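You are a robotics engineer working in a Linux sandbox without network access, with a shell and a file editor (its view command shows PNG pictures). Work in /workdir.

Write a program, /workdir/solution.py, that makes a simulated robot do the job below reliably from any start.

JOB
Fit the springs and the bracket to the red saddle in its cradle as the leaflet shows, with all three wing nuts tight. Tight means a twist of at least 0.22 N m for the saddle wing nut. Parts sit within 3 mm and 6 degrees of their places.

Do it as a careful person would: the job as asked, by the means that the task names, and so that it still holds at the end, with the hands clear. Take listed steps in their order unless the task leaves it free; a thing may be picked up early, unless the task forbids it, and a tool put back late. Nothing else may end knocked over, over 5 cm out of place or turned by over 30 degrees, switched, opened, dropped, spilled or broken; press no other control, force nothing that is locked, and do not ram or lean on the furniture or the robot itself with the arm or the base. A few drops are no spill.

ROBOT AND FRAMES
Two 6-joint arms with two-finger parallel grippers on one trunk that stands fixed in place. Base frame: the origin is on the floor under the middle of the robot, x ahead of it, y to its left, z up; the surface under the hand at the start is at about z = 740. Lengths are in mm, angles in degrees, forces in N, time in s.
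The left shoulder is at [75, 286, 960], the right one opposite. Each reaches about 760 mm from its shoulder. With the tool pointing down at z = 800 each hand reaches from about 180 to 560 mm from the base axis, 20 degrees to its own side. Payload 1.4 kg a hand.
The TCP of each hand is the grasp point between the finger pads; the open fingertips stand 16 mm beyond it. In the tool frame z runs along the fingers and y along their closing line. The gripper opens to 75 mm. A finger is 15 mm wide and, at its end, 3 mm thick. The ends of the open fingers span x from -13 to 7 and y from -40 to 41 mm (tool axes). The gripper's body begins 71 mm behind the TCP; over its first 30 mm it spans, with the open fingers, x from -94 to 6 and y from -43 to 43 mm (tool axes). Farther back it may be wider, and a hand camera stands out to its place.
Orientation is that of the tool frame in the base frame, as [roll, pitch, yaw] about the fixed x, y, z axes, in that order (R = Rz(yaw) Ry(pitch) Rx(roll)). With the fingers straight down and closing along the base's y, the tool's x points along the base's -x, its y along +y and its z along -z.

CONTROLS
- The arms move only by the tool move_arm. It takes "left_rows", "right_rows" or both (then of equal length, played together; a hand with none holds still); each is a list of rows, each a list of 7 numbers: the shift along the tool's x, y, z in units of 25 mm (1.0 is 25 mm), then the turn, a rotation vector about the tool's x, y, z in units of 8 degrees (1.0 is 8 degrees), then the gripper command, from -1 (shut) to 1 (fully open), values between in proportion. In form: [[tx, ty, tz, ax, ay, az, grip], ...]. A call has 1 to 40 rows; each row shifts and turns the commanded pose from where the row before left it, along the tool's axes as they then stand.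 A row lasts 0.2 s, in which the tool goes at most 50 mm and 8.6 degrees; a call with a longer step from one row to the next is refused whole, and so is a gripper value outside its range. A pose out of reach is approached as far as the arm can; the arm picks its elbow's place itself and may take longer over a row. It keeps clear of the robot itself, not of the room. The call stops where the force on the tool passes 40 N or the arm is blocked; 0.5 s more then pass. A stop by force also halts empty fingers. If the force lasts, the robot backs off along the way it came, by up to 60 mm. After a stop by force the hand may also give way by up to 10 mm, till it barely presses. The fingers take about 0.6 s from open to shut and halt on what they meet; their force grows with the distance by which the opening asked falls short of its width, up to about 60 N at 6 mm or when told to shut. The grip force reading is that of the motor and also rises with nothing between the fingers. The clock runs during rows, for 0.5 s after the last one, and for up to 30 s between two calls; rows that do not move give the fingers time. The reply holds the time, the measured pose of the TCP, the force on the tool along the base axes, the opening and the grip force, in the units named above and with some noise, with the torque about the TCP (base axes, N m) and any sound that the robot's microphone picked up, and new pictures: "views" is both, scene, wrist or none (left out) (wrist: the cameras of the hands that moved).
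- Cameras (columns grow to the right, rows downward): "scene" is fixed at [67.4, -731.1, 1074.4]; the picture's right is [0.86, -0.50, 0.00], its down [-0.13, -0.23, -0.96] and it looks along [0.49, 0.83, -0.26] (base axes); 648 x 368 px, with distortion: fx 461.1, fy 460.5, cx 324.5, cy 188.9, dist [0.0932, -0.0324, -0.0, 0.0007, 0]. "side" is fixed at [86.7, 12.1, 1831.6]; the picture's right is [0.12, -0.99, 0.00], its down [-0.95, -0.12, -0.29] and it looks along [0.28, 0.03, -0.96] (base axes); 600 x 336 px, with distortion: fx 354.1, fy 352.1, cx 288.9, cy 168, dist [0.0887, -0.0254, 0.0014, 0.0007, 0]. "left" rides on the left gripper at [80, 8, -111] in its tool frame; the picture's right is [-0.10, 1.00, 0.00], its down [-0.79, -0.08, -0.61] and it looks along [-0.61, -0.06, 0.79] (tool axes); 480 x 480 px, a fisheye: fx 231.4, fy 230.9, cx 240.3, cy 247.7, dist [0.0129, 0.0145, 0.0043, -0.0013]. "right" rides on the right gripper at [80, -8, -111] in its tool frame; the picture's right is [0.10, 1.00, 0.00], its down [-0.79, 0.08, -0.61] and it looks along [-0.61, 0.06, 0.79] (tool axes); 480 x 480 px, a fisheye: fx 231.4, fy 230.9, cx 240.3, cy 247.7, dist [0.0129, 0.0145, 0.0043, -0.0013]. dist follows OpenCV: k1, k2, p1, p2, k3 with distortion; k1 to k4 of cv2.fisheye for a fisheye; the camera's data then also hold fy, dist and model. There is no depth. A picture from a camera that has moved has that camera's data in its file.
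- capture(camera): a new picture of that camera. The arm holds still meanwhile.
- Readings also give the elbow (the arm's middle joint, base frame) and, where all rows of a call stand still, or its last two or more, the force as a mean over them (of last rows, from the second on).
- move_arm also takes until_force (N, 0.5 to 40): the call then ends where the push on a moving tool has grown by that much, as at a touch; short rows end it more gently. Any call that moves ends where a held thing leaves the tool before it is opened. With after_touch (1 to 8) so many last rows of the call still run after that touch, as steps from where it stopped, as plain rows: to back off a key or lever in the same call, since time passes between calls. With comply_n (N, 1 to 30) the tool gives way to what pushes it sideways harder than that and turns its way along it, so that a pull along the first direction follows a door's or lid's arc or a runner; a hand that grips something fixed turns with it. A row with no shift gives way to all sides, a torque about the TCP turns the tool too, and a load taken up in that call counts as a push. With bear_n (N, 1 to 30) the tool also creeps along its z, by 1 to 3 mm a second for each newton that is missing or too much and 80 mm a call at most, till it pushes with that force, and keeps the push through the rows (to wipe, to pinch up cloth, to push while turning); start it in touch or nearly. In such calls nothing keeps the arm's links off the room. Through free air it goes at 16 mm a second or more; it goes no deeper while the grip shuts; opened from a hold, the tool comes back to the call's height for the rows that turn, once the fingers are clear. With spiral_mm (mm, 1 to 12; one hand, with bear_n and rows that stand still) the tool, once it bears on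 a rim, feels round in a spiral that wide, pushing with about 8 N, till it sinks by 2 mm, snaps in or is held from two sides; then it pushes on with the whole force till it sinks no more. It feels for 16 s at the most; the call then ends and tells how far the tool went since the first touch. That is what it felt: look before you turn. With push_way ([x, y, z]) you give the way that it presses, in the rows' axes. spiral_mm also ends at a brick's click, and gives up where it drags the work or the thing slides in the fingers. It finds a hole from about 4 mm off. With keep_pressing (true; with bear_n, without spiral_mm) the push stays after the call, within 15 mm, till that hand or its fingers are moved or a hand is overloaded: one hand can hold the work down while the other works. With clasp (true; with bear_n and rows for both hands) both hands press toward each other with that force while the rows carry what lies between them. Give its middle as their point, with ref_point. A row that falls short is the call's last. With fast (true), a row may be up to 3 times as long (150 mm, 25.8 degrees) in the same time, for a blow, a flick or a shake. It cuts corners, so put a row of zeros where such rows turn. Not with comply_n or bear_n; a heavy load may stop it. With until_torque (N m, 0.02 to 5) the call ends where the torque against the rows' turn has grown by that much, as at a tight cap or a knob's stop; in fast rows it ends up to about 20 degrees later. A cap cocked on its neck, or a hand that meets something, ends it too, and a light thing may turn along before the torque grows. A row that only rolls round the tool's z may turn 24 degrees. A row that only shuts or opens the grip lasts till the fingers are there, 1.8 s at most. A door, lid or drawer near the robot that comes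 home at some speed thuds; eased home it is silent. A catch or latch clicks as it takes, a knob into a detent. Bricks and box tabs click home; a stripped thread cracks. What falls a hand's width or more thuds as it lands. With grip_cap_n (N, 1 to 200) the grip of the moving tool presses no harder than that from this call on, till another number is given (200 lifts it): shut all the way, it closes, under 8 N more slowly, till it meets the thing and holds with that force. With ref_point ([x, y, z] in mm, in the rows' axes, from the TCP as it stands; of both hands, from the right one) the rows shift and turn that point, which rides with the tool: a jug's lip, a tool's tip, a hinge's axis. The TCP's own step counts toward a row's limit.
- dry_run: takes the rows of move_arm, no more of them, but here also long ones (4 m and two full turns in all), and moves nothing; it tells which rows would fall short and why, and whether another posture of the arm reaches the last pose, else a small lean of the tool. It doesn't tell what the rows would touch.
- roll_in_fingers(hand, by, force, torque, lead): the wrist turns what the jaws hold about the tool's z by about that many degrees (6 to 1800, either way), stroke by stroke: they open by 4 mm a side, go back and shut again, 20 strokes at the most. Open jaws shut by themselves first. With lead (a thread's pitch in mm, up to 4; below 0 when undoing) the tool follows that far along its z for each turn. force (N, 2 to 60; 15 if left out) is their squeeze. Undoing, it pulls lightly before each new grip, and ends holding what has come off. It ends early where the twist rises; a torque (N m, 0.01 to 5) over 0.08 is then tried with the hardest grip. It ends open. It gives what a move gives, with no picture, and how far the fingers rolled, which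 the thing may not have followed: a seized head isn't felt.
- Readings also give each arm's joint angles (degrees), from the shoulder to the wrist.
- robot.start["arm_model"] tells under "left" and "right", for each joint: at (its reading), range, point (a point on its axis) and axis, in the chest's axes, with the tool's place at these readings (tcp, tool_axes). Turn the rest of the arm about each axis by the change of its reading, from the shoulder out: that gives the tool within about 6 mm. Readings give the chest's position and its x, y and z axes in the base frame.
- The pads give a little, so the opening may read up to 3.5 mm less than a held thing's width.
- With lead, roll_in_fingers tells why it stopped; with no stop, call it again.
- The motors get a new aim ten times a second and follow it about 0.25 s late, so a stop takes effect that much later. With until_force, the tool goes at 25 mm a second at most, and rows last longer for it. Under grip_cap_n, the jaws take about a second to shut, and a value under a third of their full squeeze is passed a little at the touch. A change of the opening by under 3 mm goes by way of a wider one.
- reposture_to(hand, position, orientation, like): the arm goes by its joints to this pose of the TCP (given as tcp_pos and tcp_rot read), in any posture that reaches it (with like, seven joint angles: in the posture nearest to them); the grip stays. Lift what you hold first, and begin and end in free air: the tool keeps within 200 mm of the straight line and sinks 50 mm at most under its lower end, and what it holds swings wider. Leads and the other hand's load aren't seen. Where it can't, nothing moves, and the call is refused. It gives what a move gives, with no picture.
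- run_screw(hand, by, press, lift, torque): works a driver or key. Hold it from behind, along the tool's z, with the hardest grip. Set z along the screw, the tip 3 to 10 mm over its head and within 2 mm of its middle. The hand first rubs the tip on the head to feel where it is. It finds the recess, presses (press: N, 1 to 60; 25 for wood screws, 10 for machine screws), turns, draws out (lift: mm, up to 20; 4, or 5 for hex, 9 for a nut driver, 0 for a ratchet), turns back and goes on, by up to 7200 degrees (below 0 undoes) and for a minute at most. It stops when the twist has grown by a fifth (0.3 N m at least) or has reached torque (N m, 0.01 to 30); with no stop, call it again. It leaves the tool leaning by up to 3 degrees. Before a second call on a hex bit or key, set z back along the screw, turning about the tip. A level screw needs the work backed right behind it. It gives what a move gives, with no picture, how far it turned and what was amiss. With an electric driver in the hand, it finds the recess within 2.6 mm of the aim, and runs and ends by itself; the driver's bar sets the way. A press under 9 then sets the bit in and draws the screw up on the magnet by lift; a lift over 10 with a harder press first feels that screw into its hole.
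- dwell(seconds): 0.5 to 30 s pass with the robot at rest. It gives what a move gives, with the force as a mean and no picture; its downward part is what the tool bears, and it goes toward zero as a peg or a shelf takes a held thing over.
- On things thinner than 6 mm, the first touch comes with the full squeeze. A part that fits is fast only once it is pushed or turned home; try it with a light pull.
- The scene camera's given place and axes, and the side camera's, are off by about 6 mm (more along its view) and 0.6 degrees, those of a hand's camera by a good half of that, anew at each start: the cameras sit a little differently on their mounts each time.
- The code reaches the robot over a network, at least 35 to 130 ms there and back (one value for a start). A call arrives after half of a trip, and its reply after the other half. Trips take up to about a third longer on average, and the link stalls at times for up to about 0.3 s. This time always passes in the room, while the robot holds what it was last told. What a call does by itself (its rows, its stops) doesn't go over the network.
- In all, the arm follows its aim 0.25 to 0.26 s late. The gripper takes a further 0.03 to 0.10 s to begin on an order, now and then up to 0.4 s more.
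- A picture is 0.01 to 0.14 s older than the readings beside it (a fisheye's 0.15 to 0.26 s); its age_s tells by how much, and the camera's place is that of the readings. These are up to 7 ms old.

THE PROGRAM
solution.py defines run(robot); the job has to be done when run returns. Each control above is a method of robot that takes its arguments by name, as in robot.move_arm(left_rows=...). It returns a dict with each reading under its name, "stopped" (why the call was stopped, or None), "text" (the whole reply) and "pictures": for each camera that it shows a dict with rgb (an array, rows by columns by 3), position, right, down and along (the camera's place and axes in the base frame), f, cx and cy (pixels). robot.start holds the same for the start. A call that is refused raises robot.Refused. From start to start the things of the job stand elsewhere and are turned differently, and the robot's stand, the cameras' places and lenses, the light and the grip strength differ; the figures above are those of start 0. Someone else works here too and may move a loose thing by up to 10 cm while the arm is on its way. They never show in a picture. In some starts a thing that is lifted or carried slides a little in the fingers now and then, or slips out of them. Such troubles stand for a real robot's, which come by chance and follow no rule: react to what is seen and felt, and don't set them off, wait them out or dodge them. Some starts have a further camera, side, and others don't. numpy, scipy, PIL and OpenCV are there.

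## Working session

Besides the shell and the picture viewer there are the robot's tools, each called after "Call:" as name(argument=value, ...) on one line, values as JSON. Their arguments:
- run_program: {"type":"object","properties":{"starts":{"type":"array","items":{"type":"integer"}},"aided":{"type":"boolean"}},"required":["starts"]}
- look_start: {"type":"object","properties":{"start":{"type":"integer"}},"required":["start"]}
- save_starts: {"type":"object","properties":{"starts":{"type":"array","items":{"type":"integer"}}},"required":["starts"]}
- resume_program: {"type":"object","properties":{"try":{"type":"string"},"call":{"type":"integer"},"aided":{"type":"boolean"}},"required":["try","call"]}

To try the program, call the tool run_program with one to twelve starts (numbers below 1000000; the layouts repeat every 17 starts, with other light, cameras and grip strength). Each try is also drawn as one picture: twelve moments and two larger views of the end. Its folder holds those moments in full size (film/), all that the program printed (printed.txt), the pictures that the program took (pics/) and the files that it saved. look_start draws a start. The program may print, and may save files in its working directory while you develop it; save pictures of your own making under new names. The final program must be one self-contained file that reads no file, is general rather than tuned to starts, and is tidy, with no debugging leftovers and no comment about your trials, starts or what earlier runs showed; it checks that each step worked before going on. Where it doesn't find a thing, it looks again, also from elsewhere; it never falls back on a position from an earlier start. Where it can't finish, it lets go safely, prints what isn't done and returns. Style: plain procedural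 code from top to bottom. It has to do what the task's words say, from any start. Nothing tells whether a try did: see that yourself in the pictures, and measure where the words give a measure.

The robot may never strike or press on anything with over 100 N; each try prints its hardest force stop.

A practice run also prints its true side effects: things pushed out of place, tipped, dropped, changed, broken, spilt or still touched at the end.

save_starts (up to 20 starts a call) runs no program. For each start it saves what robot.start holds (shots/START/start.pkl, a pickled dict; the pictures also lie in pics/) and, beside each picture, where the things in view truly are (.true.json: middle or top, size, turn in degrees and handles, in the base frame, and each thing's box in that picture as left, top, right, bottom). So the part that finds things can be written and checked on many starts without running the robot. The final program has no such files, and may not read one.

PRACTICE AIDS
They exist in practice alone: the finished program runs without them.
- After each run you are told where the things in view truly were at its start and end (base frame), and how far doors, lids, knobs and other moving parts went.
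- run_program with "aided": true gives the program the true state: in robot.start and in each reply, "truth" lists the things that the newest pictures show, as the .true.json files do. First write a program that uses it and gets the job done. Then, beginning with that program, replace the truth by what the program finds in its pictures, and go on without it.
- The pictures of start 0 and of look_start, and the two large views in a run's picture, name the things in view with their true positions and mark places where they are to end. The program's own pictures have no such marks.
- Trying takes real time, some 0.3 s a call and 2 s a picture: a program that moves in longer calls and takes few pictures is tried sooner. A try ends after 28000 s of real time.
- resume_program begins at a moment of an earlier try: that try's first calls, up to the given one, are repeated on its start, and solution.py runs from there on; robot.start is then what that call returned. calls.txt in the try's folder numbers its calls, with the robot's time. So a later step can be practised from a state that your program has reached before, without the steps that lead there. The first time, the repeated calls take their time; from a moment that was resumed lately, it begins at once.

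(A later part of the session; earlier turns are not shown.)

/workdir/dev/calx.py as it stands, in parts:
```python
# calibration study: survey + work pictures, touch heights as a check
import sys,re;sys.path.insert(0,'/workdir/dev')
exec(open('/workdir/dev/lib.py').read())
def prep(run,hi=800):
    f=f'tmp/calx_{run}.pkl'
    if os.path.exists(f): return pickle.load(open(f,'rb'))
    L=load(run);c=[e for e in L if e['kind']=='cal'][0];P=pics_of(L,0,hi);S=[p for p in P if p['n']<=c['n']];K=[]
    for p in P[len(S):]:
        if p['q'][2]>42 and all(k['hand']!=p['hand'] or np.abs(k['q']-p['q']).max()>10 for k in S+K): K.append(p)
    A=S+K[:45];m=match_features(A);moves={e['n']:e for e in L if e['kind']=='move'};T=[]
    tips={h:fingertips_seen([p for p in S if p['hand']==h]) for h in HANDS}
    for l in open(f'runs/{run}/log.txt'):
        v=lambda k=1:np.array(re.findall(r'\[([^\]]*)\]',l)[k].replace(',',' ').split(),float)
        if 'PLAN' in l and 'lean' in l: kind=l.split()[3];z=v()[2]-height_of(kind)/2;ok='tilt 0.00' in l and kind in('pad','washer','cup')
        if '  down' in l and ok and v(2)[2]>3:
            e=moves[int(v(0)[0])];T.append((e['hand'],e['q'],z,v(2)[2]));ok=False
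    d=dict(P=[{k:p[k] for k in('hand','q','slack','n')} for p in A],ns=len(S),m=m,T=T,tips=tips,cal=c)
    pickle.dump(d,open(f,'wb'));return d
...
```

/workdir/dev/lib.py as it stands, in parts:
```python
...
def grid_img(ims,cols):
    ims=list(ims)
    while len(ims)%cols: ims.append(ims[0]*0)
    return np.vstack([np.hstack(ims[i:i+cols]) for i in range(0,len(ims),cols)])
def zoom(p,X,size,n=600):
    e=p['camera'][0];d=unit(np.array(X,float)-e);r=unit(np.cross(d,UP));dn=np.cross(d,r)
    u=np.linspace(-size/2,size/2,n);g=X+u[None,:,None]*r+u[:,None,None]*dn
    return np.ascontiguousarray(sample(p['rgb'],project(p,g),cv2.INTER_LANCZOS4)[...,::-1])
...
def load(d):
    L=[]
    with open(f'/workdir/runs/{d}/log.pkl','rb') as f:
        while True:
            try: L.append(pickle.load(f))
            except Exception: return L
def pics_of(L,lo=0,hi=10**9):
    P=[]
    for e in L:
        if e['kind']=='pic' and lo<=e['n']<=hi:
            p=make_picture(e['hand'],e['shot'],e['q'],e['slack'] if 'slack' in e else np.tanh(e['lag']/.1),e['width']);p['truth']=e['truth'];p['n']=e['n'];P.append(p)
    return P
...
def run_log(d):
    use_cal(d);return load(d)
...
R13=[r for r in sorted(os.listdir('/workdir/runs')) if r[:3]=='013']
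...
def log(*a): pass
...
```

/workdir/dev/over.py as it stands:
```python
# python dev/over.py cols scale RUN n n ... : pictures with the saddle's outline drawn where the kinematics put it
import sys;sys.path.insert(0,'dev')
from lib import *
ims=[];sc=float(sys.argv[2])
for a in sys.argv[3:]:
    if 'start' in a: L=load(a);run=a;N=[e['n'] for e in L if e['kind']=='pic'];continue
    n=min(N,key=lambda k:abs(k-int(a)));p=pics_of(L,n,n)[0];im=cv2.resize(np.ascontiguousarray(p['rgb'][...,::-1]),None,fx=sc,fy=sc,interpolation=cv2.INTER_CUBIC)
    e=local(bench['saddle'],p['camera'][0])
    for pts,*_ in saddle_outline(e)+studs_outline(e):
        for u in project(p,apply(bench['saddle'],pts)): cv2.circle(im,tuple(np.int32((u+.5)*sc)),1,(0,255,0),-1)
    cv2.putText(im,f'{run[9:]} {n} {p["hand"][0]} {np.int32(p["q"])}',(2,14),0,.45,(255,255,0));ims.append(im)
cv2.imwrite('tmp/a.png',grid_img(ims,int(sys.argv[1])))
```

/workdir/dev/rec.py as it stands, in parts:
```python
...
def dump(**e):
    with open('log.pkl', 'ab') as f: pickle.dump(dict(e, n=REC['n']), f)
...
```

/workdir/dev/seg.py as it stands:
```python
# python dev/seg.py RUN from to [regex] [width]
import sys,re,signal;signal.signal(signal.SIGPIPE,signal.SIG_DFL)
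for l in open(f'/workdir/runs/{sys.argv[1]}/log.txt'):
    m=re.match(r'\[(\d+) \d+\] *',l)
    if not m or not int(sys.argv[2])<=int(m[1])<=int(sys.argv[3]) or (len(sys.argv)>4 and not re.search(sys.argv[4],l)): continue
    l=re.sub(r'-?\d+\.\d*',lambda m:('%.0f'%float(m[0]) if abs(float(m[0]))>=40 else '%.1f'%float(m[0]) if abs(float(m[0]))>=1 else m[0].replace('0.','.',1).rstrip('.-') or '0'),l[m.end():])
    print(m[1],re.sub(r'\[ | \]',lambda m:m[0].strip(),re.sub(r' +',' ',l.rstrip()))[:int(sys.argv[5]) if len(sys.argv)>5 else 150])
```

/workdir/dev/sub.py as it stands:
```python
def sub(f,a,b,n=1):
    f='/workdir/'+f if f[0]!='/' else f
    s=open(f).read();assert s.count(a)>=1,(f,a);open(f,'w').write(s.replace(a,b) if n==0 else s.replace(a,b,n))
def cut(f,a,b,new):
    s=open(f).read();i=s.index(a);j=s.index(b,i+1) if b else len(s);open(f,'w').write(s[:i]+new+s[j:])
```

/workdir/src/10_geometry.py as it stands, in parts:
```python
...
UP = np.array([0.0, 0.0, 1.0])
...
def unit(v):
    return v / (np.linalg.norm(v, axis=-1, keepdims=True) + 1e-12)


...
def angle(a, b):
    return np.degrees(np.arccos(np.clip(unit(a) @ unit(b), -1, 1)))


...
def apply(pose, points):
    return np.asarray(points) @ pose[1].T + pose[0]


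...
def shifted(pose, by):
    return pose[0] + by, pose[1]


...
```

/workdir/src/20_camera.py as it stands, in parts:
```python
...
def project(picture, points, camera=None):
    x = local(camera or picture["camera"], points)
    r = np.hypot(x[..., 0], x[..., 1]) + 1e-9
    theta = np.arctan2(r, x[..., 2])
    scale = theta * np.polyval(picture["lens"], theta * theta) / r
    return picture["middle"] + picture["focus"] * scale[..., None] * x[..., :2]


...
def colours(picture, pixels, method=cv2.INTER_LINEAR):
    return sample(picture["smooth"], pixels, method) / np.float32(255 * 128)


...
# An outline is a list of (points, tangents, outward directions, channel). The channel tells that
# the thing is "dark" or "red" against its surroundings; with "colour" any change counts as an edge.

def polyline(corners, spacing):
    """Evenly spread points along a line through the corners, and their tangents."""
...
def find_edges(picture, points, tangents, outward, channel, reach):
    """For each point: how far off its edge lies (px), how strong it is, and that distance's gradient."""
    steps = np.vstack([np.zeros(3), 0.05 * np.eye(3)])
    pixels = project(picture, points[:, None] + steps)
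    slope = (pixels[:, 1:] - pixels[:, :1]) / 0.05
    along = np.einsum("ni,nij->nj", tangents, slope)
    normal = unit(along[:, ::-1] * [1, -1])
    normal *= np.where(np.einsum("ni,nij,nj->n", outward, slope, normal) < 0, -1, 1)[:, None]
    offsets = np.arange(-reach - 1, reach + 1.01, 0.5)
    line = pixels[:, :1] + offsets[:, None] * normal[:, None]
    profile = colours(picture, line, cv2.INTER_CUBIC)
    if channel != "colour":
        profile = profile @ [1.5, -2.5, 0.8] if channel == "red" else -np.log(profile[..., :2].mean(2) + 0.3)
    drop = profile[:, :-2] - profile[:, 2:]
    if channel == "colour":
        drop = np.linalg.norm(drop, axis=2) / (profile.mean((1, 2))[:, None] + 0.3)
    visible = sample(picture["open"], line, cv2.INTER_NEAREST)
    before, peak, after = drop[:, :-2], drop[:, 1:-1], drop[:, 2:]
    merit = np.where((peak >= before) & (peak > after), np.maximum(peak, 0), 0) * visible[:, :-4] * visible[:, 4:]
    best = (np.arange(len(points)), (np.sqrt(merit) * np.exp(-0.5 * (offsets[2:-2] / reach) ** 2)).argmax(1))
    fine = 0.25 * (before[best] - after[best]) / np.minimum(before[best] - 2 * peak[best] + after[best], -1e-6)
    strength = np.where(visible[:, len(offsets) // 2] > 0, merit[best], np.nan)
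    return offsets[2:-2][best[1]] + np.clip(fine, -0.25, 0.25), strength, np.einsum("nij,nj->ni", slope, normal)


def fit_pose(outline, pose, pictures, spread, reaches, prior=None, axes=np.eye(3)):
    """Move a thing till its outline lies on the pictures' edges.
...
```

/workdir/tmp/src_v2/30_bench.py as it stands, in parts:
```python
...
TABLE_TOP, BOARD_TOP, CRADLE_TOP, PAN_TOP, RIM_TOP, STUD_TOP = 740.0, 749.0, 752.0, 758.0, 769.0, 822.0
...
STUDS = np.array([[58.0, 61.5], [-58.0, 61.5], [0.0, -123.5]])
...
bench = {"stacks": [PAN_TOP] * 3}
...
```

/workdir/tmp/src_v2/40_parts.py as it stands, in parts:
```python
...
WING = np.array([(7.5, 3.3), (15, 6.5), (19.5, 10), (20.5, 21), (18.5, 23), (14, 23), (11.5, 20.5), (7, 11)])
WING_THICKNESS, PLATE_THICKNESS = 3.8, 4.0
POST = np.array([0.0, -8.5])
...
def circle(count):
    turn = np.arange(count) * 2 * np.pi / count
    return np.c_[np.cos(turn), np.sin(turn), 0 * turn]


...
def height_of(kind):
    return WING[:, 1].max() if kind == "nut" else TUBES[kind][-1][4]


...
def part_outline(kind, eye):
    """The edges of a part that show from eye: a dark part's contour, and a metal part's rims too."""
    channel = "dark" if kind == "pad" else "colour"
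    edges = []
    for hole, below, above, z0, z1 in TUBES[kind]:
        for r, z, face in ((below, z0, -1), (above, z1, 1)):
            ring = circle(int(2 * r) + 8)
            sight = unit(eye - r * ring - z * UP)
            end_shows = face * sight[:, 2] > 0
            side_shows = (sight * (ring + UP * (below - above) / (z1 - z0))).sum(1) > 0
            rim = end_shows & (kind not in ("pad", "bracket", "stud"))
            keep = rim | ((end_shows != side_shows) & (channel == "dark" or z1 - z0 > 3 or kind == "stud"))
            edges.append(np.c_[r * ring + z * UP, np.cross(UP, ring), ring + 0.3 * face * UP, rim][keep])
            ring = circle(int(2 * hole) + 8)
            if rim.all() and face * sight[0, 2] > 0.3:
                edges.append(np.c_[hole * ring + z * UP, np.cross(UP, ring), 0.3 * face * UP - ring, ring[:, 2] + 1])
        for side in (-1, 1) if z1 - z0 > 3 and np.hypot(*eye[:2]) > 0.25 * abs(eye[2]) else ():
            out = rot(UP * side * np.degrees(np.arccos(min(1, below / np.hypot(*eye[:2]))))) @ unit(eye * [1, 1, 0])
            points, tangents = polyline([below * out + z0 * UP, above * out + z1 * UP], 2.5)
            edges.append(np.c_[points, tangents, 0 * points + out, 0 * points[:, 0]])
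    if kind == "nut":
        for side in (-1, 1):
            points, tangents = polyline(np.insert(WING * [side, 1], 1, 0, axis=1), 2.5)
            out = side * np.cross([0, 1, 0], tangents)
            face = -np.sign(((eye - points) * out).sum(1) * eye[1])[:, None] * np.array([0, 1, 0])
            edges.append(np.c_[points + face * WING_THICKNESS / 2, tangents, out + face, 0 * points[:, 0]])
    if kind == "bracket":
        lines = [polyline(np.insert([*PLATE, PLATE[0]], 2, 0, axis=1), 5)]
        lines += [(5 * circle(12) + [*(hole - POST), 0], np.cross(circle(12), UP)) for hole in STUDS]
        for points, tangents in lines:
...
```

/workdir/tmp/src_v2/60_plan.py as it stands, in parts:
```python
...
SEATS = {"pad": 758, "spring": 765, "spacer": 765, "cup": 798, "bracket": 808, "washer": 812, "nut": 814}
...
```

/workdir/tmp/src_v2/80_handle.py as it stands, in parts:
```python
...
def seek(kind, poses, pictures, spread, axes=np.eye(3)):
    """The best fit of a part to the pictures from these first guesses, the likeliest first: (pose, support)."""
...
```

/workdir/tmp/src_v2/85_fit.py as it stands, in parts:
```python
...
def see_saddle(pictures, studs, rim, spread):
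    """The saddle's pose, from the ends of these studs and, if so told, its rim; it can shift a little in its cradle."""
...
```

```bash
cd /workdir && export OMP_NUM_THREADS=1 OPENBLAS_NUM_THREADS=1 && sed -i 's/SADDLE_CIRCLES = .*/SADDLE_CIRCLES = [(60.1, 94.6), (-117.3, 40.1)]/' src/30_bench.py && sed -i "s/L=load(a);run=a;N=/L=run_log(a);run=a;N=/" dev/over.py && cat > dev/fitset.py <<'EOF'
# the checks after release, from recorded runs
import sys,re;sys.path.insert(0,'/workdir/dev')
from lib import *
def events(run):
    L=run_log(run);states=[e for e in L if e['kind']=='state'];N=[e['n'] for e in L if e['kind']=='pic']
    for l in open(f'runs/{run}/log.txt'):
        m=re.match(r'\[(\d+) \d+\] (NOT )?FITTED (\w+) (\d)',l)
        if m:
            n=int(m[1]);ns=[k for k in N if k<=n][-2:];st=[e for e in states if e['n']<n][-1]
            yield dict(run=run,n=n,said=not m[2],kind=m[3],stud=int(m[4]),pics=pics_of(L,ns[0],ns[1]),stacks=list(st['bench']['stacks']),true=l[l.index('TRUE'):].strip() if 'TRUE' in l else '',parts=st['parts'])
EOF
cat > tmp/t.py <<'EOF'
import sys;sys.path.insert(0,'dev')
from fitset import *
for run in R13[int(sys.argv[1])::2]:
  for e in events(run):
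    kind,stud,P=e['kind'],e['stud'],e['pics'];bench['stacks']=e['stacks']
    place=np.r_[POST if kind=="bracket" else STUDS[stud],STUD_TOP if kind=="nut" else SEATS[kind]]
    for under in range(3) if kind=="bracket" else [stud]: bench["stacks"][under]=place[2]+(PLATE_THICKNESS if kind=="bracket" else height_of(kind))
    old=bench['rest'];bench['rest']=see_saddle(P,range(3),True,[2,2,1e-3,1e-3,1e-3,1])
    seat=apply(bench['rest'],place),bench['rest'][1]
    guesses=[seat,shifted(seat,6*UP)]+[shifted(seat,5*(way+UP)) for way in circle(5)]
    pose,sup=seek(kind,guesses,P,[3,3,3,3,3,5 if kind in("nut","bracket") else 1e-3])
    s1=[fit_pose(partial(part_outline,kind),seat,[p],[1,1,.3,.3,.3,1e-3],[4,2,1.5]) for p in P]
    print(run[9:],e['n'],'+-'[not e['said']],kind,stud,(bench['rest'][0]-old[0])[:2].round(1),(pose[0]-seat[0]).round(1),'t%.0f s%.2f'%(angle(pose[1][:,2],UP),sup),' '.join('%.2f'%s for _,s in s1),e['true'].split(']')[-1].split('/')[0],flush=True)
EOF
(python tmp/t.py 0 > tmp/o0 2>&1 & python tmp/t.py 1 > tmp/o1 2>&1; wait); cat tmp/o0 tmp/o1 | sed 's/  */ /g;s/\[ /[/g;s/ \]/]/g' | sort -k4,4 -s | awk '$4!="pad" || $3=="-" || NR%3==0'
```

```text
210 445 + bracket 2 [-0.5 0.1] [-1. 0.7 0.1] t0 s0.65 0.77 0.70 z809 t0
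217 759 + bracket 2 [0.6 0.3] [-0.7 0.4 1.] t0 s0.59 0.72 0.64 z809 t0
218 553 + bracket 2 [0.4 0.2] [-0.6 0.3 -0.7] t1 s0.54 0.45 0.47 z806 t2
210 351 + cup 0 [-0.6 -0.4] [-0.7 -0.4 -0.1] t1 s0.65 0.74 0.59 z799 t0
210 418 + cup 1 [-0.2 0.1] [0.2 -0.2 0.1] t0 s0.64 0.61 0.70 z799 t0
217 679 + cup 0 [-0.7 -0.] [-0.7 0.2 0.3] t1 s0.64 0.64 0.58 z799 t0
217 708 + cup 1 [0.1 0.] [-0.3 -0.2 0.8] t1 s0.72 0.71 0.70 z799 t0
218 442 + cup 0 [-0.3 -0.9] [0. -0.1 0.1] t3 s0.36 0.36 0.35 z758 t180
218 501 + cup 1 [-0.6 -0.2] [-0.3 0.7 -0.8] t1 s0.67 0.71 0.48 z799 t0
210 604 + nut 0 [0.1 0.3] [-0.4 -0.8 -0.7] t1 s0.61 0.60 0.58 z821 t0
210 744 + nut 1 [-1.8 -0.9] [-0.1 0.3 -0.7] t1 s0.44 0.42 0.49 z821 t0
217 1046 + nut 0 [-0.8 -0.4] [0.1 0.2 0.1] t0 s0.36 0.51 0.46 z821 t0
218 753 + nut 0 [0.7 -1.3] [-0.4 0.3 1.1] t2 s0.25 0.25 0.24 z758 t0
204 179 + pad 1 [-0.4 1.] [0.2 0.4 0.2] t1 s0.62 0.73 0.78 z758 t0
208 124 + pad 1 [-0.3 0.2] [-0.1 0.3 1.] t1 s0.59 0.57 0.65 z758 t0
208 162 - pad 2 [0.3 0.4] [0.7 -1.6 0.9] t0 s0.06 0.02 0.00 z758 t8
210 113 + pad 0 [0.8 -1.2] [-0.4 -0.4 0.1] t1 s0.69 0.75 0.65 z758 t0
217 173 + pad 0 [0.7 0.4] [-0.5 -0.3 0.4] t2 s0.63 0.77 0.65 z758 t0
219 115 + pad 0 [1.7 -0.2] [1. 0.1 -0.1] t2 s0.58 0.54 0.56 z758 t0
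206 138 + pad 0 [0. -0.2] [-0.1 -0.3 1.6] t2 s0.68 0.78 0.71 z758 t0
209 121 + pad 1 [0. -0.] [0.7 -0. -1.1] t1 s0.56 0.43 0.47 z758 t0
213 266 - pad 1 [-0.2 0.4] [0.2 -0.2 -0.8] t1 s0.71 0.68 0.68 z758 t0
213 293 - pad 1 [-0.8 -0.9] [0.2 -0.4 -0.7] t2 s0.65 0.69 0.71 z758 t0
213 319 - pad 1 [0.8 1.] [0.4 0.4 -0.7] t1 s0.68 0.68 0.72 z758 t0
213 345 - pad 1 [-0.3 -0.3] [0.1 0.1 -0.9] t2 s0.65 0.67 0.70 z758 t0
213 414 - pad 1 [-0.1 -0.5] [0.2 0.4 -0.8] t2 s0.67 0.69 0.70 z758 t0
218 200 + pad 1 [0. 1.3] [-0.4 0.8 -0.5] t1 s0.67 0.67 0.64 z758 t0
220 173 + pad 1 [-0.1 -0.4] [0.8 -0.1 -0.1] t2 s0.66 0.69 0.64 z758 t0
210 296 - spacer 2 [0. 0.8] [2.5 2.2 5.3] t3 s0.56 0.12 0.11 z769 t4
210 320 + spacer 2 [0.3 0.1] [-0.1 -0.2 0.5] t0 s0.74 0.75 0.76 z766 t0
217 460 - spacer 2 [1. 1.5] [1. 0.5 1.1] t0 s0.68 0.45 0.59 z766 t0
217 484 - spacer 2 [0.1 0.3] [5.6 2.9 6.2] t1 s0.65 0.11 0.13 z771 t0
217 509 - spacer 2 [0. 0.1] [5.8 2. 5.7] t1 s0.68 0.17 0.10 z771 t0
217 533 - spacer 2 [-0.1 -0.1] [3.7 4.5 5.7] t0 s0.72 0.11 0.13 z771 t0
217 557 - spacer 2 [0.1 0.1] [-0.1 0.9 1.] t0 s0.71 0.71 0.58 z766 t0
217 582 - spacer 2 [0.3 -0.3] [0.7 -0.8 1.2] t1 s0.74 0.61 0.68 z766 t0
217 624 - spacer 2 [-0.5 0.2] [6.2 1.6 5.8] t1 s0.66 0.20 0.13 z771 t0
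217 648 + spacer 2 [-0. 0.4] [0.2 0.9 1.] t0 s0.73 0.69 0.60 z766 t0
218 396 + spacer 2 [-0.5 1.3] [-0.5 -0.7 0.5] t0 s0.71 0.75 0.68 z766 t0
220 340 + spacer 2 [0.6 0.1] [0.5 2.5 0.4] t1 s0.55 0.29 0.69 z766 t0
204 338 + spring 0 [-0.2 -1.1] [-0.2 0.4 -0.5] t0 s0.44 0.53 0.36 z766 t0
208 279 + spring 0 [-1.3 0.5] [-0.4 1.2 -0.2] t1 s0.27 0.27 0.26 z767 t91
208 343 - spring 1 [-0.8 -0.8] [0.1 0.9 -0.] t1 s0.31 0.36 0.30 z770 t3
210 219 - spring 0 [-0.3 -0.6] [5.3 -0.5 5.] t2 s0.46 0.37 0.29 z769 t5
210 243 + spring 0 [-0.2 0.1] [0.2 -0. 0.1] t0 s0.44 0.52 0.41 z766 t0
210 269 + spring 1 [0.1 -0.4] [0.8 -0.1 -1.2] t1 s0.42 0.43 0.41 z766 t0
217 337 + spring 0 [-0.6 0.1] [0.3 -0.2 0.2] t1 s0.50 0.60 0.36 z766 t0
217 381 - spring 1 [-0.6 -0.9] [-0.6 0.3 -0.2] t0 s0.42 0.39 0.42 z766 t0
217 409 - spring 1 [-0.1 -0.7] [-0.7 0.3 -0.3] t2 s0.35 0.41 0.31 z768 t7
217 433 + spring 1 [-0.2 -0.] [0.1 0.4 -0.2] t1 s0.44 0.44 0.48 z766 t0
219 408 + spring 0 [-0.8 0.3] [1.2 -0.3 -0.5] t2 s0.54 0.53 0.39 z766 t0
219 434 - spring 1 [-0.2 0.7] [-0.2 1.2 -0.6] t3 s0.37 0.27 0.33 z769 t4
219 468 - spring 1 [0.6 -0.6] [-3.3 -3.3 3.7] t1 s0.48 0.29 0.29 z770 t1
219 499 - spring 1 [0.2 0.3] [-1.3 0.5 0.] t2 s0.32 0.25 0.35 z771 t0
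219 530 - spring 1 [-0.1 -0.] [-1.1 -0.5 -1.] t1 s0.17 0.15 0.19 z766 t0
209 314 - spring 0 [0.5 -0.4] [3.8 4.5 4.1] t2 s0.45 0.30 0.26 z771 t1
209 336 + spring 0 [0. -0.1] [1.1 -0.7 -0.1] t2 s0.46 0.51 0.41 z766 t0
209 393 - spring 1 [-2. -0.] [-3. -3.7 5.] t1 s0.21 0.09 0.17 z754 t90
218 310 + spring 0 [-1. -0.1] [0.9 0.3 -0.7] t1 s0.38 0.38 0.36 z768 t5
218 338 - spring 1 [-0.3 -0.5] [-2.8 2.9 4.3] t2 s0.37 0.37 0.28 z771 t0
218 365 + spring 1 [1.4 -0.5] [0.3 0.5 -0.] t1 s0.38 0.27 0.45 z766 t0
220 241 + spring 0 [0.5 -1.5] [-0.9 0.1 -0.] t1 s0.42 0.40 0.38 z766 t0
220 314 + spring 1 [-0.1 -0.3] [0.3 0.6 -0.3] t1 s0.43 0.43 0.46 z766 t0
210 487 + washer 0 [-1.1 0.7] [-0.2 -0.1 -0.2] t1 s0.65 0.62 0.67 z813 t0
210 544 + washer 1 [0.6 -0.4] [-0.1 -0.4 -0.2] t2 s0.66 0.61 0.65 z813 t0
210 575 + washer 2 [0.5 0.9] [-0.1 0.2 -0.1] t0 s0.74 0.80 0.69 z813 t0
217 898 + washer 0 [-0.4 0.3] [-0.2 -0.2 0.6] t2 s0.73 0.80 0.79 z813 t0
217 929 + washer 1 [-0.1 0.5] [-0.2 0.1 0.1] t1 s0.69 0.64 0.79 z813 t0
217 986 + washer 2 [0.9 -0.7] [-0.5 -0.5 0.9] t3 s0.68 0.67 0.69 z813 t0
218 592 + washer 0 [-0.8 -0.2] [-0.8 0. -1.3] t3 s0.50 0.41 0.32 z810 t2
218 620 + washer 1 [-0. -0.6] [0.1 0.1 -0.2] t3 s0.64 0.64 0.60 z813 t2
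218 696 + washer 2 [0.1 1.1] [0. 0.3 0.1] t2 s0.71 0.67 0.72 z813 t2
```

```bash
cd /workdir && export OMP_NUM_THREADS=1 OPENBLAS_NUM_THREADS=1 && cat > tmp/v.py <<'EOF'
import sys;sys.path.insert(0,'dev')
from fitset import *
want={}
for a in sys.argv[1:]: r,n=a.split(':');want.setdefault(r if 'start' in r else '013_start'+r,[]).append(int(n))
ims=[]
for run,ns in want.items():
  for e in events(run):
    if e['n'] not in ns: continue
    kind,stud=e['kind'],e['stud'];seat=apply(bench['rest'],np.r_[STUDS[stud],STUD_TOP if kind=='nut' else SEATS[kind]])
    for p in e['pics']:
        im=zoom(p,seat+height_of(kind)/2*UP,80,250);cv2.putText(im,f'{run[9:]} {e["n"]}'+e['true'].split(']')[-1].split('/')[0],(2,12),0,.45,(255,255,0));ims.append(im)
cv2.imwrite('tmp/a.png',grid_img(ims,6))
EOF
rm -f tmp/a.png; python tmp/v.py 208:279 208:343 208:162 213:266 217:409 217:433 218:310 218:365 219:434 219:499 219:530 220:241; python dev/seg.py 013_start213 130 300 'PLAN|FITTED|found pad|held' 130
```

```text
144 found pad [391 -297 746] tilt .00 sup .42 area 536 rough 35.8
144 found pad [363 -164 756] tilt .00 sup .43 area 372 rough 43
144 PLAN pad 0 [363 -164 756] tilt .00 left grip 9.8 lean 22.5 w 32 True 14.1
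157 found pad [362 -167 756] tilt .00 sup .24 area 475 rough 35.6
202 found pad [390 -299 746] tilt .00 sup .65 area 456 rough 18.1
202 found pad [362 -168 756] tilt .00 sup .58 area 542 rough 20.8
202 PLAN pad 0 [362 -168 756] tilt .00 left grip 9.8 lean 22.5 w 32 True 14.1
212 held pad w 29.7 sup .59 [-5.8 -.15 1.7] [.86 -1.6 -.3] TRUE [-1, 9, 3] z769 t5/1
216 held pad w 29.5 sup .71 [.36 .07 -1.0] [.89 -.21 .24] TRUE [-3, 9, 2] z831 t17/22
231 FITTED pad 0 [-.62 .11 .14] tilt 1.8 sup .80 TRUE [1, -1, -1] z758 t0/2
231 PLAN pad 1 [390 -299 746] tilt .00 right grip 8.8 lean 40 w 32 True 11.8
244 held pad w 29.0 sup .80 [-2.1 .18 .57] [.18 .05 -.15] TRUE [-1, 7, 0] z768 t0/0
248 held pad w 28.8 sup .88 [.6 -.23 -1.1] [.48 .1 -.03] TRUE [1, -1, -5] z825 t22/22
266 NOT FITTED pad 1 [-2.2 .32 4.6] tilt 1.0 sup .67 TRUE [4, 2, -5] z758 t0/1
277 held pad w 28.4 sup .85 [1.7 0 -.83] [.08 -.91 -.01] TRUE [0, -3, -6] z816 t21/22
293 NOT FITTED pad 1 [-3.4 -.81 4.7] tilt 1.7 sup .61 TRUE [5, 1, -5] z758 t0/2
```

View /workdir/tmp/a.png

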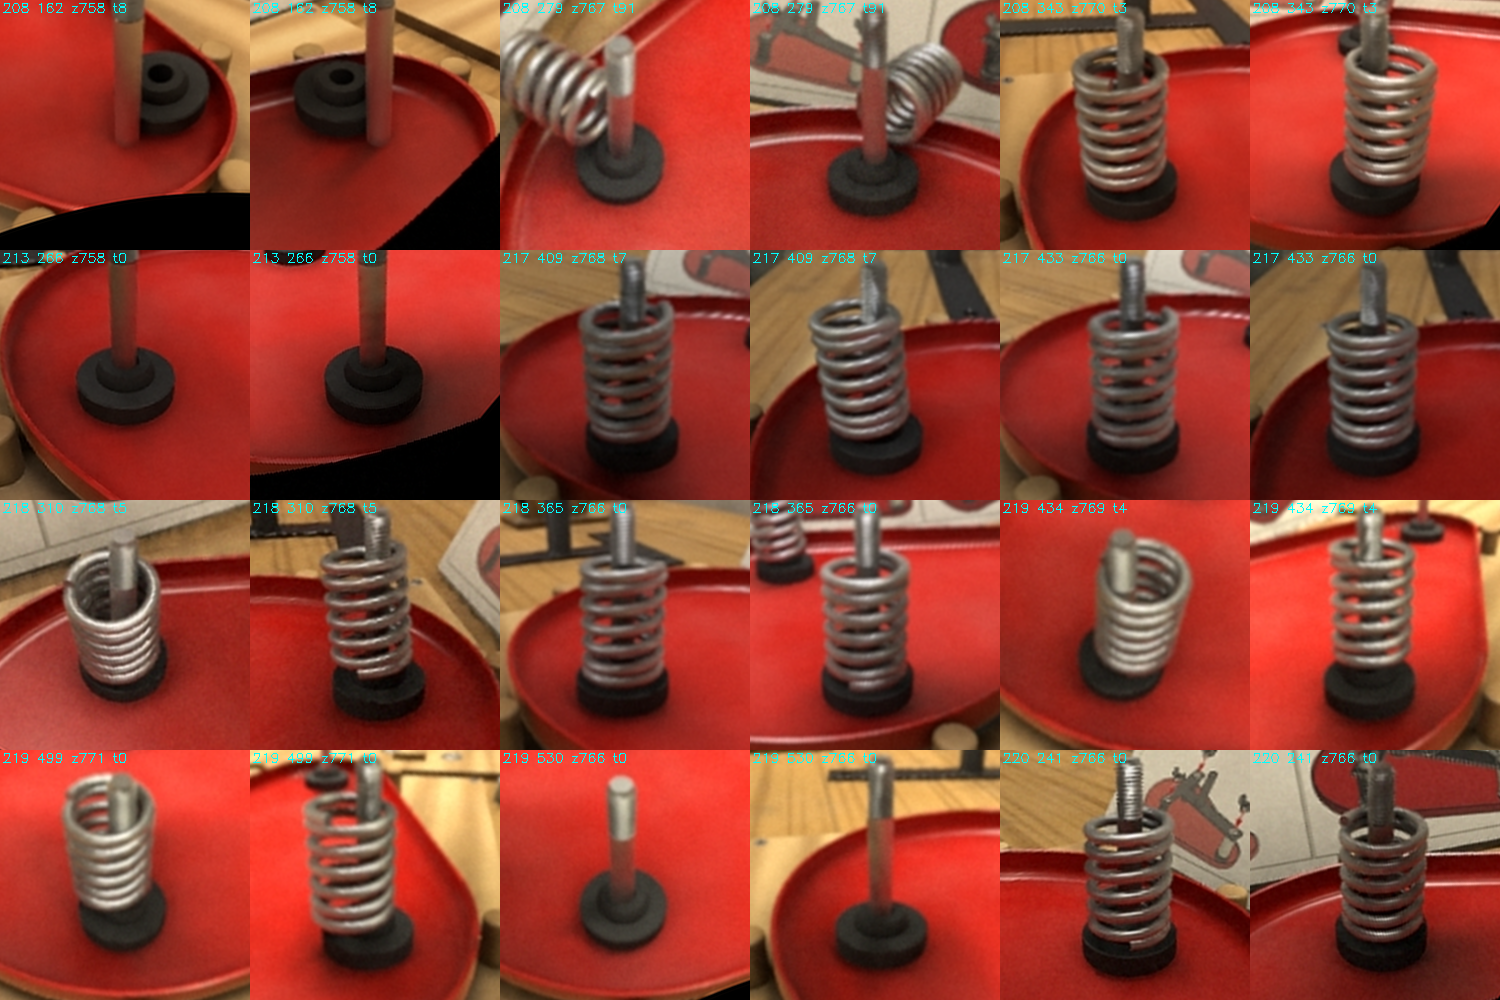

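```bash
cd /workdir && export OMP_NUM_THREADS=1 OPENBLAS_NUM_THREADS=1 && cat > tmp/e.py <<'EOF'
import sys;sys.path.insert(0,'dev')
from sub import sub,cut
f='src/20_camera.py'
sub(f,'''    profile = colours(picture, line, cv2.INTER_CUBIC)
''','''    profile = sum(colours(picture, line + way * along[:, None], cv2.INTER_CUBIC) for way in (-1, 0, 1)) / 3
''')
sub(f,'''with "colour" any change counts as an edge.
''','''with "colour" any change counts as an edge.
# The picture is averaged along each tangent, so that long ones blur a spring's coils away.
''')
f='src/40_parts.py'
sub(f,'''            rim = end_shows & (kind not in ("pad", "bracket", "stud"))''','''            rim = end_shows & (kind not in ("pad", "spring", "bracket", "stud"))''')
sub(f,'''            points, tangents = polyline([below * out + z0 * UP, above * out + z1 * UP], 2.5)
''','''            points, tangents = polyline([below * out + z0 * UP, above * out + z1 * UP], 2.5)
            if kind == "spring":
                points, tangents = points - SH * out, tangents * COIL_PITCH / 3
''')
sub(f,'WING_THICKNESS, PLATE_THICKNESS = 3.8, 4.0','WING_THICKNESS, PLATE_THICKNESS, COIL_PITCH = 3.8, 4.0, 6.1\nSH=0.4')
EOF
python tmp/e.py; cat > tmp/mkfit.py <<'EOF'
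import sys;sys.path.insert(0,'dev')
from fitset import *
out=[]
for run in R13:
  for e in events(run):
    kind,stud,P=e['kind'],e['stud'],e['pics'];bench['stacks']=e['stacks']
    place=np.r_[POST if kind=="bracket" else STUDS[stud],STUD_TOP if kind=="nut" else SEATS[kind]]
    for under in range(3) if kind=="bracket" else [stud]: bench["stacks"][under]=place[2]+(PLATE_THICKNESS if kind=="bracket" else height_of(kind))
    bench['rest']=see_saddle(P,range(3),True,[2,2,1e-3,1e-3,1e-3,1])
    for p in P: p.pop('smooth')
    out.append(dict(e,seat=(apply(bench['rest'],place),bench['rest'][1]),rest=bench['rest'],frame=bench['frame']))
pickle.dump(out,open('tmp/fitset.pkl','wb'))
EOF
python tmp/mkfit.py; cat > tmp/t.py <<'EOF'
import sys;sys.path.insert(0,'dev')
from lib import *
ims=[]
for e in pickle.load(open('tmp/fitset.pkl','rb')):
    kind,P,seat=e['kind'],e['pics'],e['seat']
    if kind!='spring': continue
    for p in P: p['smooth']=cv2.GaussianBlur(np.uint16(p["rgb"])*128,(0,0),.6)
    G=[seat]+[shifted(seat,5*(way+UP)) for way in circle(6)]
    R=[fit_pose(partial(part_outline,kind),g,P,[3,3,3,3,3,1e-3],[6,4,2,1.5]) for g in G];pose,sup=max(R,key=lambda r:r[1])
    print(e['run'][9:],e['n'],(apply(R[0][0],40*UP)-seat[0]-40*UP).round(1),'%.2f'%R[0][1],(apply(pose,40*UP)-seat[0]-40*UP).round(1),'t%.0f s%.2f'%(angle(pose[1][:,2],UP),sup),e['true'].split(']')[-1].split('/')[0],flush=True)
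EOF
python tmp/t.py | sed 's/  */ /g;s/\[ /[/g;s/ \]/]/g'
```

```text
204 338 [-0.9 1.4 -0.9] 0.54 [-0.9 1.4 -0.9] t1 s0.54 z766 t0
208 279 [0.3 -0.4 -1.5] 0.22 [-0.7 3.6 3.8] t7 s0.25 z767 t91
208 343 [-2.5 -0.2 -0.3] 0.35 [-4.2 -5.1 7.8] t3 s0.58 z770 t3
209 314 [1.2 0.2 -0.9] 0.31 [3.1 5.3 4.4] t2 s0.43 z771 t1
209 336 [-0.1 0.3 -0.] 0.47 [-0.1 0.3 -0.] t2 s0.47 z766 t0
209 393 [-1.7 -1.4 -0.4] 0.23 [-1.7 -1.4 -0.4] t1 s0.23 z754 t90
210 219 [1.5 1. -0.4] 0.31 [4.9 0.7 5.7] t2 s0.44 z769 t5
210 243 [-0.1 0.2 -1.5] 0.63 [-0.1 0.2 -1.5] t0 s0.63 z766 t0
210 269 [0.8 -0.3 -1.8] 0.65 [0.8 -0.3 -1.8] t0 s0.65 z766 t0
217 337 [-1.7 0.8 2.2] 0.50 [-1.8 0.8 3.6] t1 s0.59 z766 t0
217 381 [-0.6 -0.3 -0.6] 0.50 [-0.6 -0.3 -0.6] t0 s0.50 z766 t0
217 409 [-1.3 1.5 -0.1] 0.43 [-1.3 1.5 -0.1] t2 s0.43 z768 t7
217 433 [0. -0.3 0.7] 0.52 [0.1 -0.5 4.5] t0 s0.57 z766 t0
218 310 [0.4 1.1 -0.9] 0.38 [-5.8 1.5 4.1] t3 s0.40 z768 t5
218 338 [-0.8 -0.8 -0.2] 0.29 [0. 4.5 3.2] t1 s0.51 z771 t0
218 365 [-2.1 1.3 -0.] 0.35 [-2.4 1.4 4.3] t1 s0.46 z766 t0
219 408 [-0.2 0.6 -1.1] 0.51 [-0.2 0.6 -1.1] t1 s0.51 z766 t0
219 434 [1.3 -0.6 -1.] 0.31 [2.5 -5.8 3.8] t3 s0.43 z769 t4
219 468 [0.1 -0.4 -0.8] 0.30 [-4.7 -4. 3.9] t2 s0.41 z770 t1
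219 499 [-0.6 0.7 -0.3] 0.32 [3.9 4.2 4.6] t1 s0.52 z771 t0
219 530 [1.2 0.4 -1.4] 0.24 [1.2 0.4 -1.4] t4 s0.24 z766 t0
220 241 [-1. -0.9 -0.6] 0.54 [-1. -0.9 -0.6] t1 s0.54 z766 t0
220 314 [0.5 1.9 -0.8] 0.56 [0.8 2. 6.2] t0 s0.60 z766 t0
```

```bash
cd /workdir && export OMP_NUM_THREADS=1 OPENBLAS_NUM_THREADS=1 && cat > tmp/v2.py <<'EOF'
import sys;sys.path.insert(0,'dev')
from lib import *
ims=[]
for e in pickle.load(open('tmp/fitset.pkl','rb')):
    kind,P,seat=e['kind'],e['pics'],e['seat']
    if kind!='spring' or e['n'] not in (338,336,337,409,365,314,310): continue
    for p in P:
        p['smooth']=cv2.GaussianBlur(np.uint16(p["rgb"])*128,(0,0),.6)
        side=unit(np.cross(seat[0]-p['camera'][0],UP));g=seat[0]+np.arange(-25,25,.5)[None,:,None]*side+np.arange(60,-20,-.5)[:,None,None]*UP
        c=colours(p,project(p,g));b=cv2.blur(c,(1,12));w=np.log(b[...,0]+.04)-np.log(b[...,2]+.04)
        im=np.vstack([np.uint8(c[...,::-1]*255),np.uint8(b[...,::-1]*255),np.uint8(np.clip(255-w*150,0,255))[...,None].repeat(3,2)]);im[::4,22]=im[::4,78]=(0,255,0);ims.append(im)
cv2.imwrite('tmp/a.png',grid_img(ims,18)[:, :1600])
EOF
rm -f tmp/a.png; python tmp/v2.py
```

```text
(no output)
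```

View /workdir/tmp/a.png

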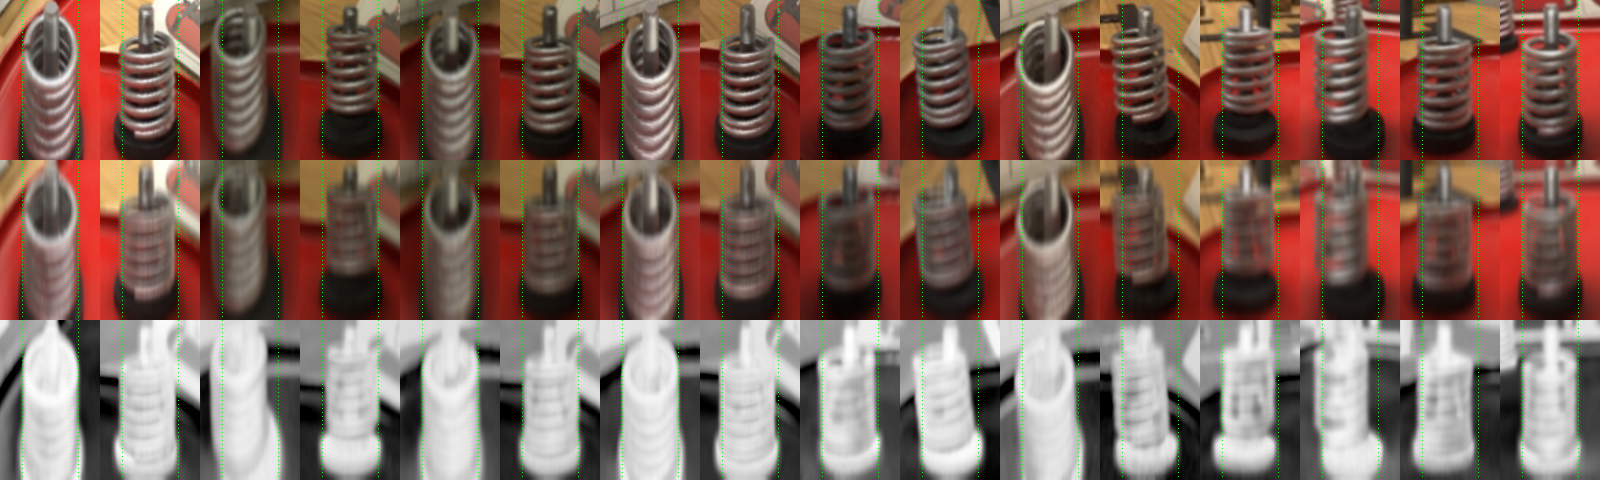

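```bash
cd /workdir && export OMP_NUM_THREADS=1 OPENBLAS_NUM_THREADS=1 && cat > tmp/e.py <<'EOF'
import sys;sys.path.insert(0,'dev')
from sub import sub,cut
f='src/20_camera.py'
sub(f,'''    if channel != "colour":
        profile = profile @ [1.5, -2.5, 0.8] if channel == "red" else -np.log(profile[..., :2].mean(2) + 0.3)
''','''    if channel == "red":
        profile = profile @ [1.5, -2.5, 0.8]
    elif channel == "grey":
        profile = np.log(profile + 0.1) @ [-GG, 0, GG]
    elif channel == "dark":
        profile = -np.log(profile[..., :2].mean(2) + 0.3)
''')
sub(f,'is "dark" or "red" against','is "dark", "grey" or "red" against')
f='src/40_parts.py'
sub(f,'channel = "dark" if kind == "pad" else "colour"','channel = {"pad": "dark", "spring": "grey"}.get(kind, "colour")')
sub(f,'SH=0.4','SH=0.7;GG=1.5')
EOF
python tmp/e.py; python tmp/t.py | sed 's/  */ /g;s/\[ /[/g;s/ \]/]/g'
```

```text
204 338 [0.3 -0.6 -2.1] 0.40 [-2.6 5.2 4.3] t1 s0.49 z766 t0
208 279 [3.1 -0.8 -3.1] 0.17 [-0.9 6.9 6.1] t5 s0.33 z767 t91
208 343 [-3. -0.6 1.2] 0.29 [-3.7 -3.9 2.4] t3 s0.47 z770 t3
209 314 [-1. -0.6 -0.6] 0.26 [-4.6 1.9 4.4] t1 s0.33 z771 t1
209 336 [-0.5 -0.2 -2.3] 0.42 [-0.5 -0.2 -2.3] t3 s0.42 z766 t0
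209 393 [-2.2 -1.2 1.1] 0.13 [-2.3 -4.2 3.5] t2 s0.23 z754 t90
210 219 [0.1 1.2 0.1] 0.30 [3.5 1.2 3.4] t3 s0.37 z769 t5
210 243 [-0.1 0.2 -1.7] 0.50 [-0.1 0.2 -1.7] t2 s0.50 z766 t0
210 269 [1.1 -0.2 -1.2] 0.45 [1.1 -0.2 -1.2] t3 s0.45 z766 t0
217 337 [0.2 -0.1 -1.9] 0.27 [-6.9 1.4 4.3] t1 s0.36 z766 t0
217 381 [-1.3 -1. -1.3] 0.46 [-1.3 -1. -1.3] t2 s0.46 z766 t0
217 409 [-0.8 -1.5 1.1] 0.23 [-3.3 -3.1 2.8] t3 s0.37 z768 t7
217 433 [0.4 0.3 -1.3] 0.44 [0.4 0.3 -1.3] t2 s0.44 z766 t0
218 310 [0.6 2.3 -2.5] 0.35 [0.6 2.3 -2.5] t1 s0.35 z768 t5
218 338 [-2.5 2.2 -2.4] 0.32 [-2.5 2.2 -2.4] t3 s0.32 z771 t0
218 365 [-1.8 0.4 -0.3] 0.43 [-1.8 0.4 -0.3] t1 s0.43 z766 t0
219 408 [-1.5 0.2 -0.7] 0.34 [-6.9 1.8 4.5] t2 s0.37 z766 t0
219 434 [-0.1 1.7 -1.3] 0.19 [1.6 -4.6 4.] t4 s0.31 z769 t4
219 468 [-0.2 -2.4 -1.1] 0.30 [-5.7 -3.6 4.5] t3 s0.40 z770 t1
219 499 [2. 0.5 -1.2] 0.27 [4. 4.8 5.1] t1 s0.36 z771 t0
219 530 [-1.4 -0.3 -2.5] 0.14 [-5.9 0.7 4.6] t1 s0.24 z766 t0
220 241 [-0.1 -0.6 -2.1] 0.38 [-0.1 -0.6 -2.1] t2 s0.38 z766 t0
220 314 [-1. -1.5 -0.7] 0.30 [-0.9 3.5 7.5] t3 s0.37 z766 t0
```

```bash
cd /workdir && export OMP_NUM_THREADS=1 OPENBLAS_NUM_THREADS=1 && cat > tmp/t1.py <<'EOF'
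import sys;sys.path.insert(0,'dev')
from lib import *
def off(p,kind,pose):
    side=unit(np.cross(pose[0]-p['camera'][0],UP));u=np.arange(-30,30.1,.5)
    g=pose[0]+u[:,None]*side+np.arange(22,38,.7)[:,None,None]*UP
    c=np.log(colours(p,project(p,g)).mean(0)+.06);w=c@[-1,0,1]
    e=np.convolve(w,[1,1,1,1,0,-1,-1,-1,-1],'same')/4;r=26
    s=np.sqrt(np.maximum(e[:-2*r],0))+np.sqrt(np.maximum(-e[2*r:],0));return u[r:-r][s.argmax()],s.max()/2,side
for e in pickle.load(open('tmp/fitset.pkl','rb')):
    kind,P,seat=e['kind'],e['pics'],e['seat']
    if kind not in('spring','spacer'): continue
    for p in P: p['smooth']=cv2.GaussianBlur(np.uint16(p["rgb"])*128,(0,0),.6)
    R=[off(p,kind,seat) for p in P]
    print(e['true'].split(']')[-1].split('/')[0],kind,e['run'][9:],e['n'],' '.join('%.1f (%.2f)'%r[:2] for r in R),'az %.0f'%angle(R[0][2],R[1][2]),'el',[int(90-angle(p['camera'][0]-seat[0],UP)) for p in P])
EOF
python tmp/t1.py | sort
```

```text
 z754 t90 spring 209 393 9.0 (0.50) -10.5 (0.34) az 81 el [59, 34]
 z766 t0 spacer 210 320 0.0 (0.64) 0.0 (0.89) az 77 el [46, 37]
 z766 t0 spacer 217 460 -0.5 (0.41) 0.5 (0.86) az 82 el [38, 36]
 z766 t0 spacer 217 557 -1.0 (0.64) -0.5 (0.85) az 80 el [47, 36]
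 z766 t0 spacer 217 582 -0.5 (0.27) 0.5 (0.85) az 80 el [36, 35]
 z766 t0 spacer 217 648 -1.0 (0.62) 0.0 (0.85) az 82 el [46, 35]
 z766 t0 spacer 218 396 0.5 (0.50) 0.0 (0.30) az 77 el [44, 34]
 z766 t0 spacer 220 340 -3.0 (0.60) -1.0 (0.30) az 77 el [46, 36]
 z766 t0 spring 204 338 0.0 (0.86) -2.0 (0.51) az 121 el [60, 36]
 z766 t0 spring 209 336 -0.5 (0.70) 0.5 (0.39) az 78 el [58, 33]
 z766 t0 spring 210 243 0.0 (0.69) 0.5 (0.96) az 81 el [58, 37]
 z766 t0 spring 210 269 0.0 (0.91) -1.0 (0.81) az 80 el [59, 36]
 z766 t0 spring 217 337 -0.5 (0.76) -2.0 (0.59) az 82 el [59, 38]
 z766 t0 spring 217 381 0.0 (0.78) -0.5 (0.72) az 82 el [32, 35]
 z766 t0 spring 217 433 0.0 (0.80) 0.0 (0.73) az 61 el [33, 36]
 z766 t0 spring 218 365 -2.5 (0.78) -0.5 (0.80) az 83 el [28, 33]
 z766 t0 spring 219 408 -1.0 (0.65) 0.5 (0.36) az 81 el [58, 31]
 z766 t0 spring 219 530 9.0 (0.39) 9.0 (0.38) az 79 el [57, 34]
 z766 t0 spring 220 241 0.0 (0.45) 17.0 (0.18) az 77 el [31, 37]
 z766 t0 spring 220 314 -1.5 (0.84) 1.0 (0.76) az 80 el [34, 36]
 z767 t91 spring 208 279 -7.5 (0.53) 15.0 (0.31) az 82 el [59, 35]
 z768 t5 spring 218 310 -3.0 (0.56) -5.5 (0.69) az 100 el [56, 33]
 z768 t7 spring 217 409 -1.5 (0.74) -4.0 (0.70) az 61 el [33, 36]
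 z769 t4 spacer 210 296 -3.0 (0.69) 3.5 (0.91) az 79 el [49, 37]
 z769 t4 spring 219 434 6.0 (0.78) 0.5 (0.80) az 81 el [57, 33]
 z769 t5 spring 210 219 -2.0 (0.67) -4.5 (0.90) az 81 el [58, 37]
 z770 t1 spring 219 468 2.5 (0.63) 6.0 (0.82) az 80 el [56, 33]
 z770 t3 spring 208 343 -2.5 (0.64) 4.5 (0.71) az 81 el [38, 39]
 z771 t0 spacer 217 484 -2.5 (0.41) 5.0 (0.89) az 81 el [38, 36]
 z771 t0 spacer 217 509 -2.0 (0.64) 5.5 (0.89) az 82 el [48, 36]
 z771 t0 spacer 217 533 -4.5 (0.68) 3.0 (0.87) az 81 el [47, 35]
 z771 t0 spacer 217 624 -1.5 (0.61) 5.5 (0.89) az 81 el [46, 36]
 z771 t0 spring 218 338 -1.0 (0.74) -4.5 (0.76) az 78 el [28, 33]
 z771 t0 spring 219 499 -4.0 (0.85) -5.5 (0.84) az 81 el [55, 33]
 z771 t1 spring 209 314 -6.5 (0.72) 1.0 (0.40) az 79 el [59, 32]
```

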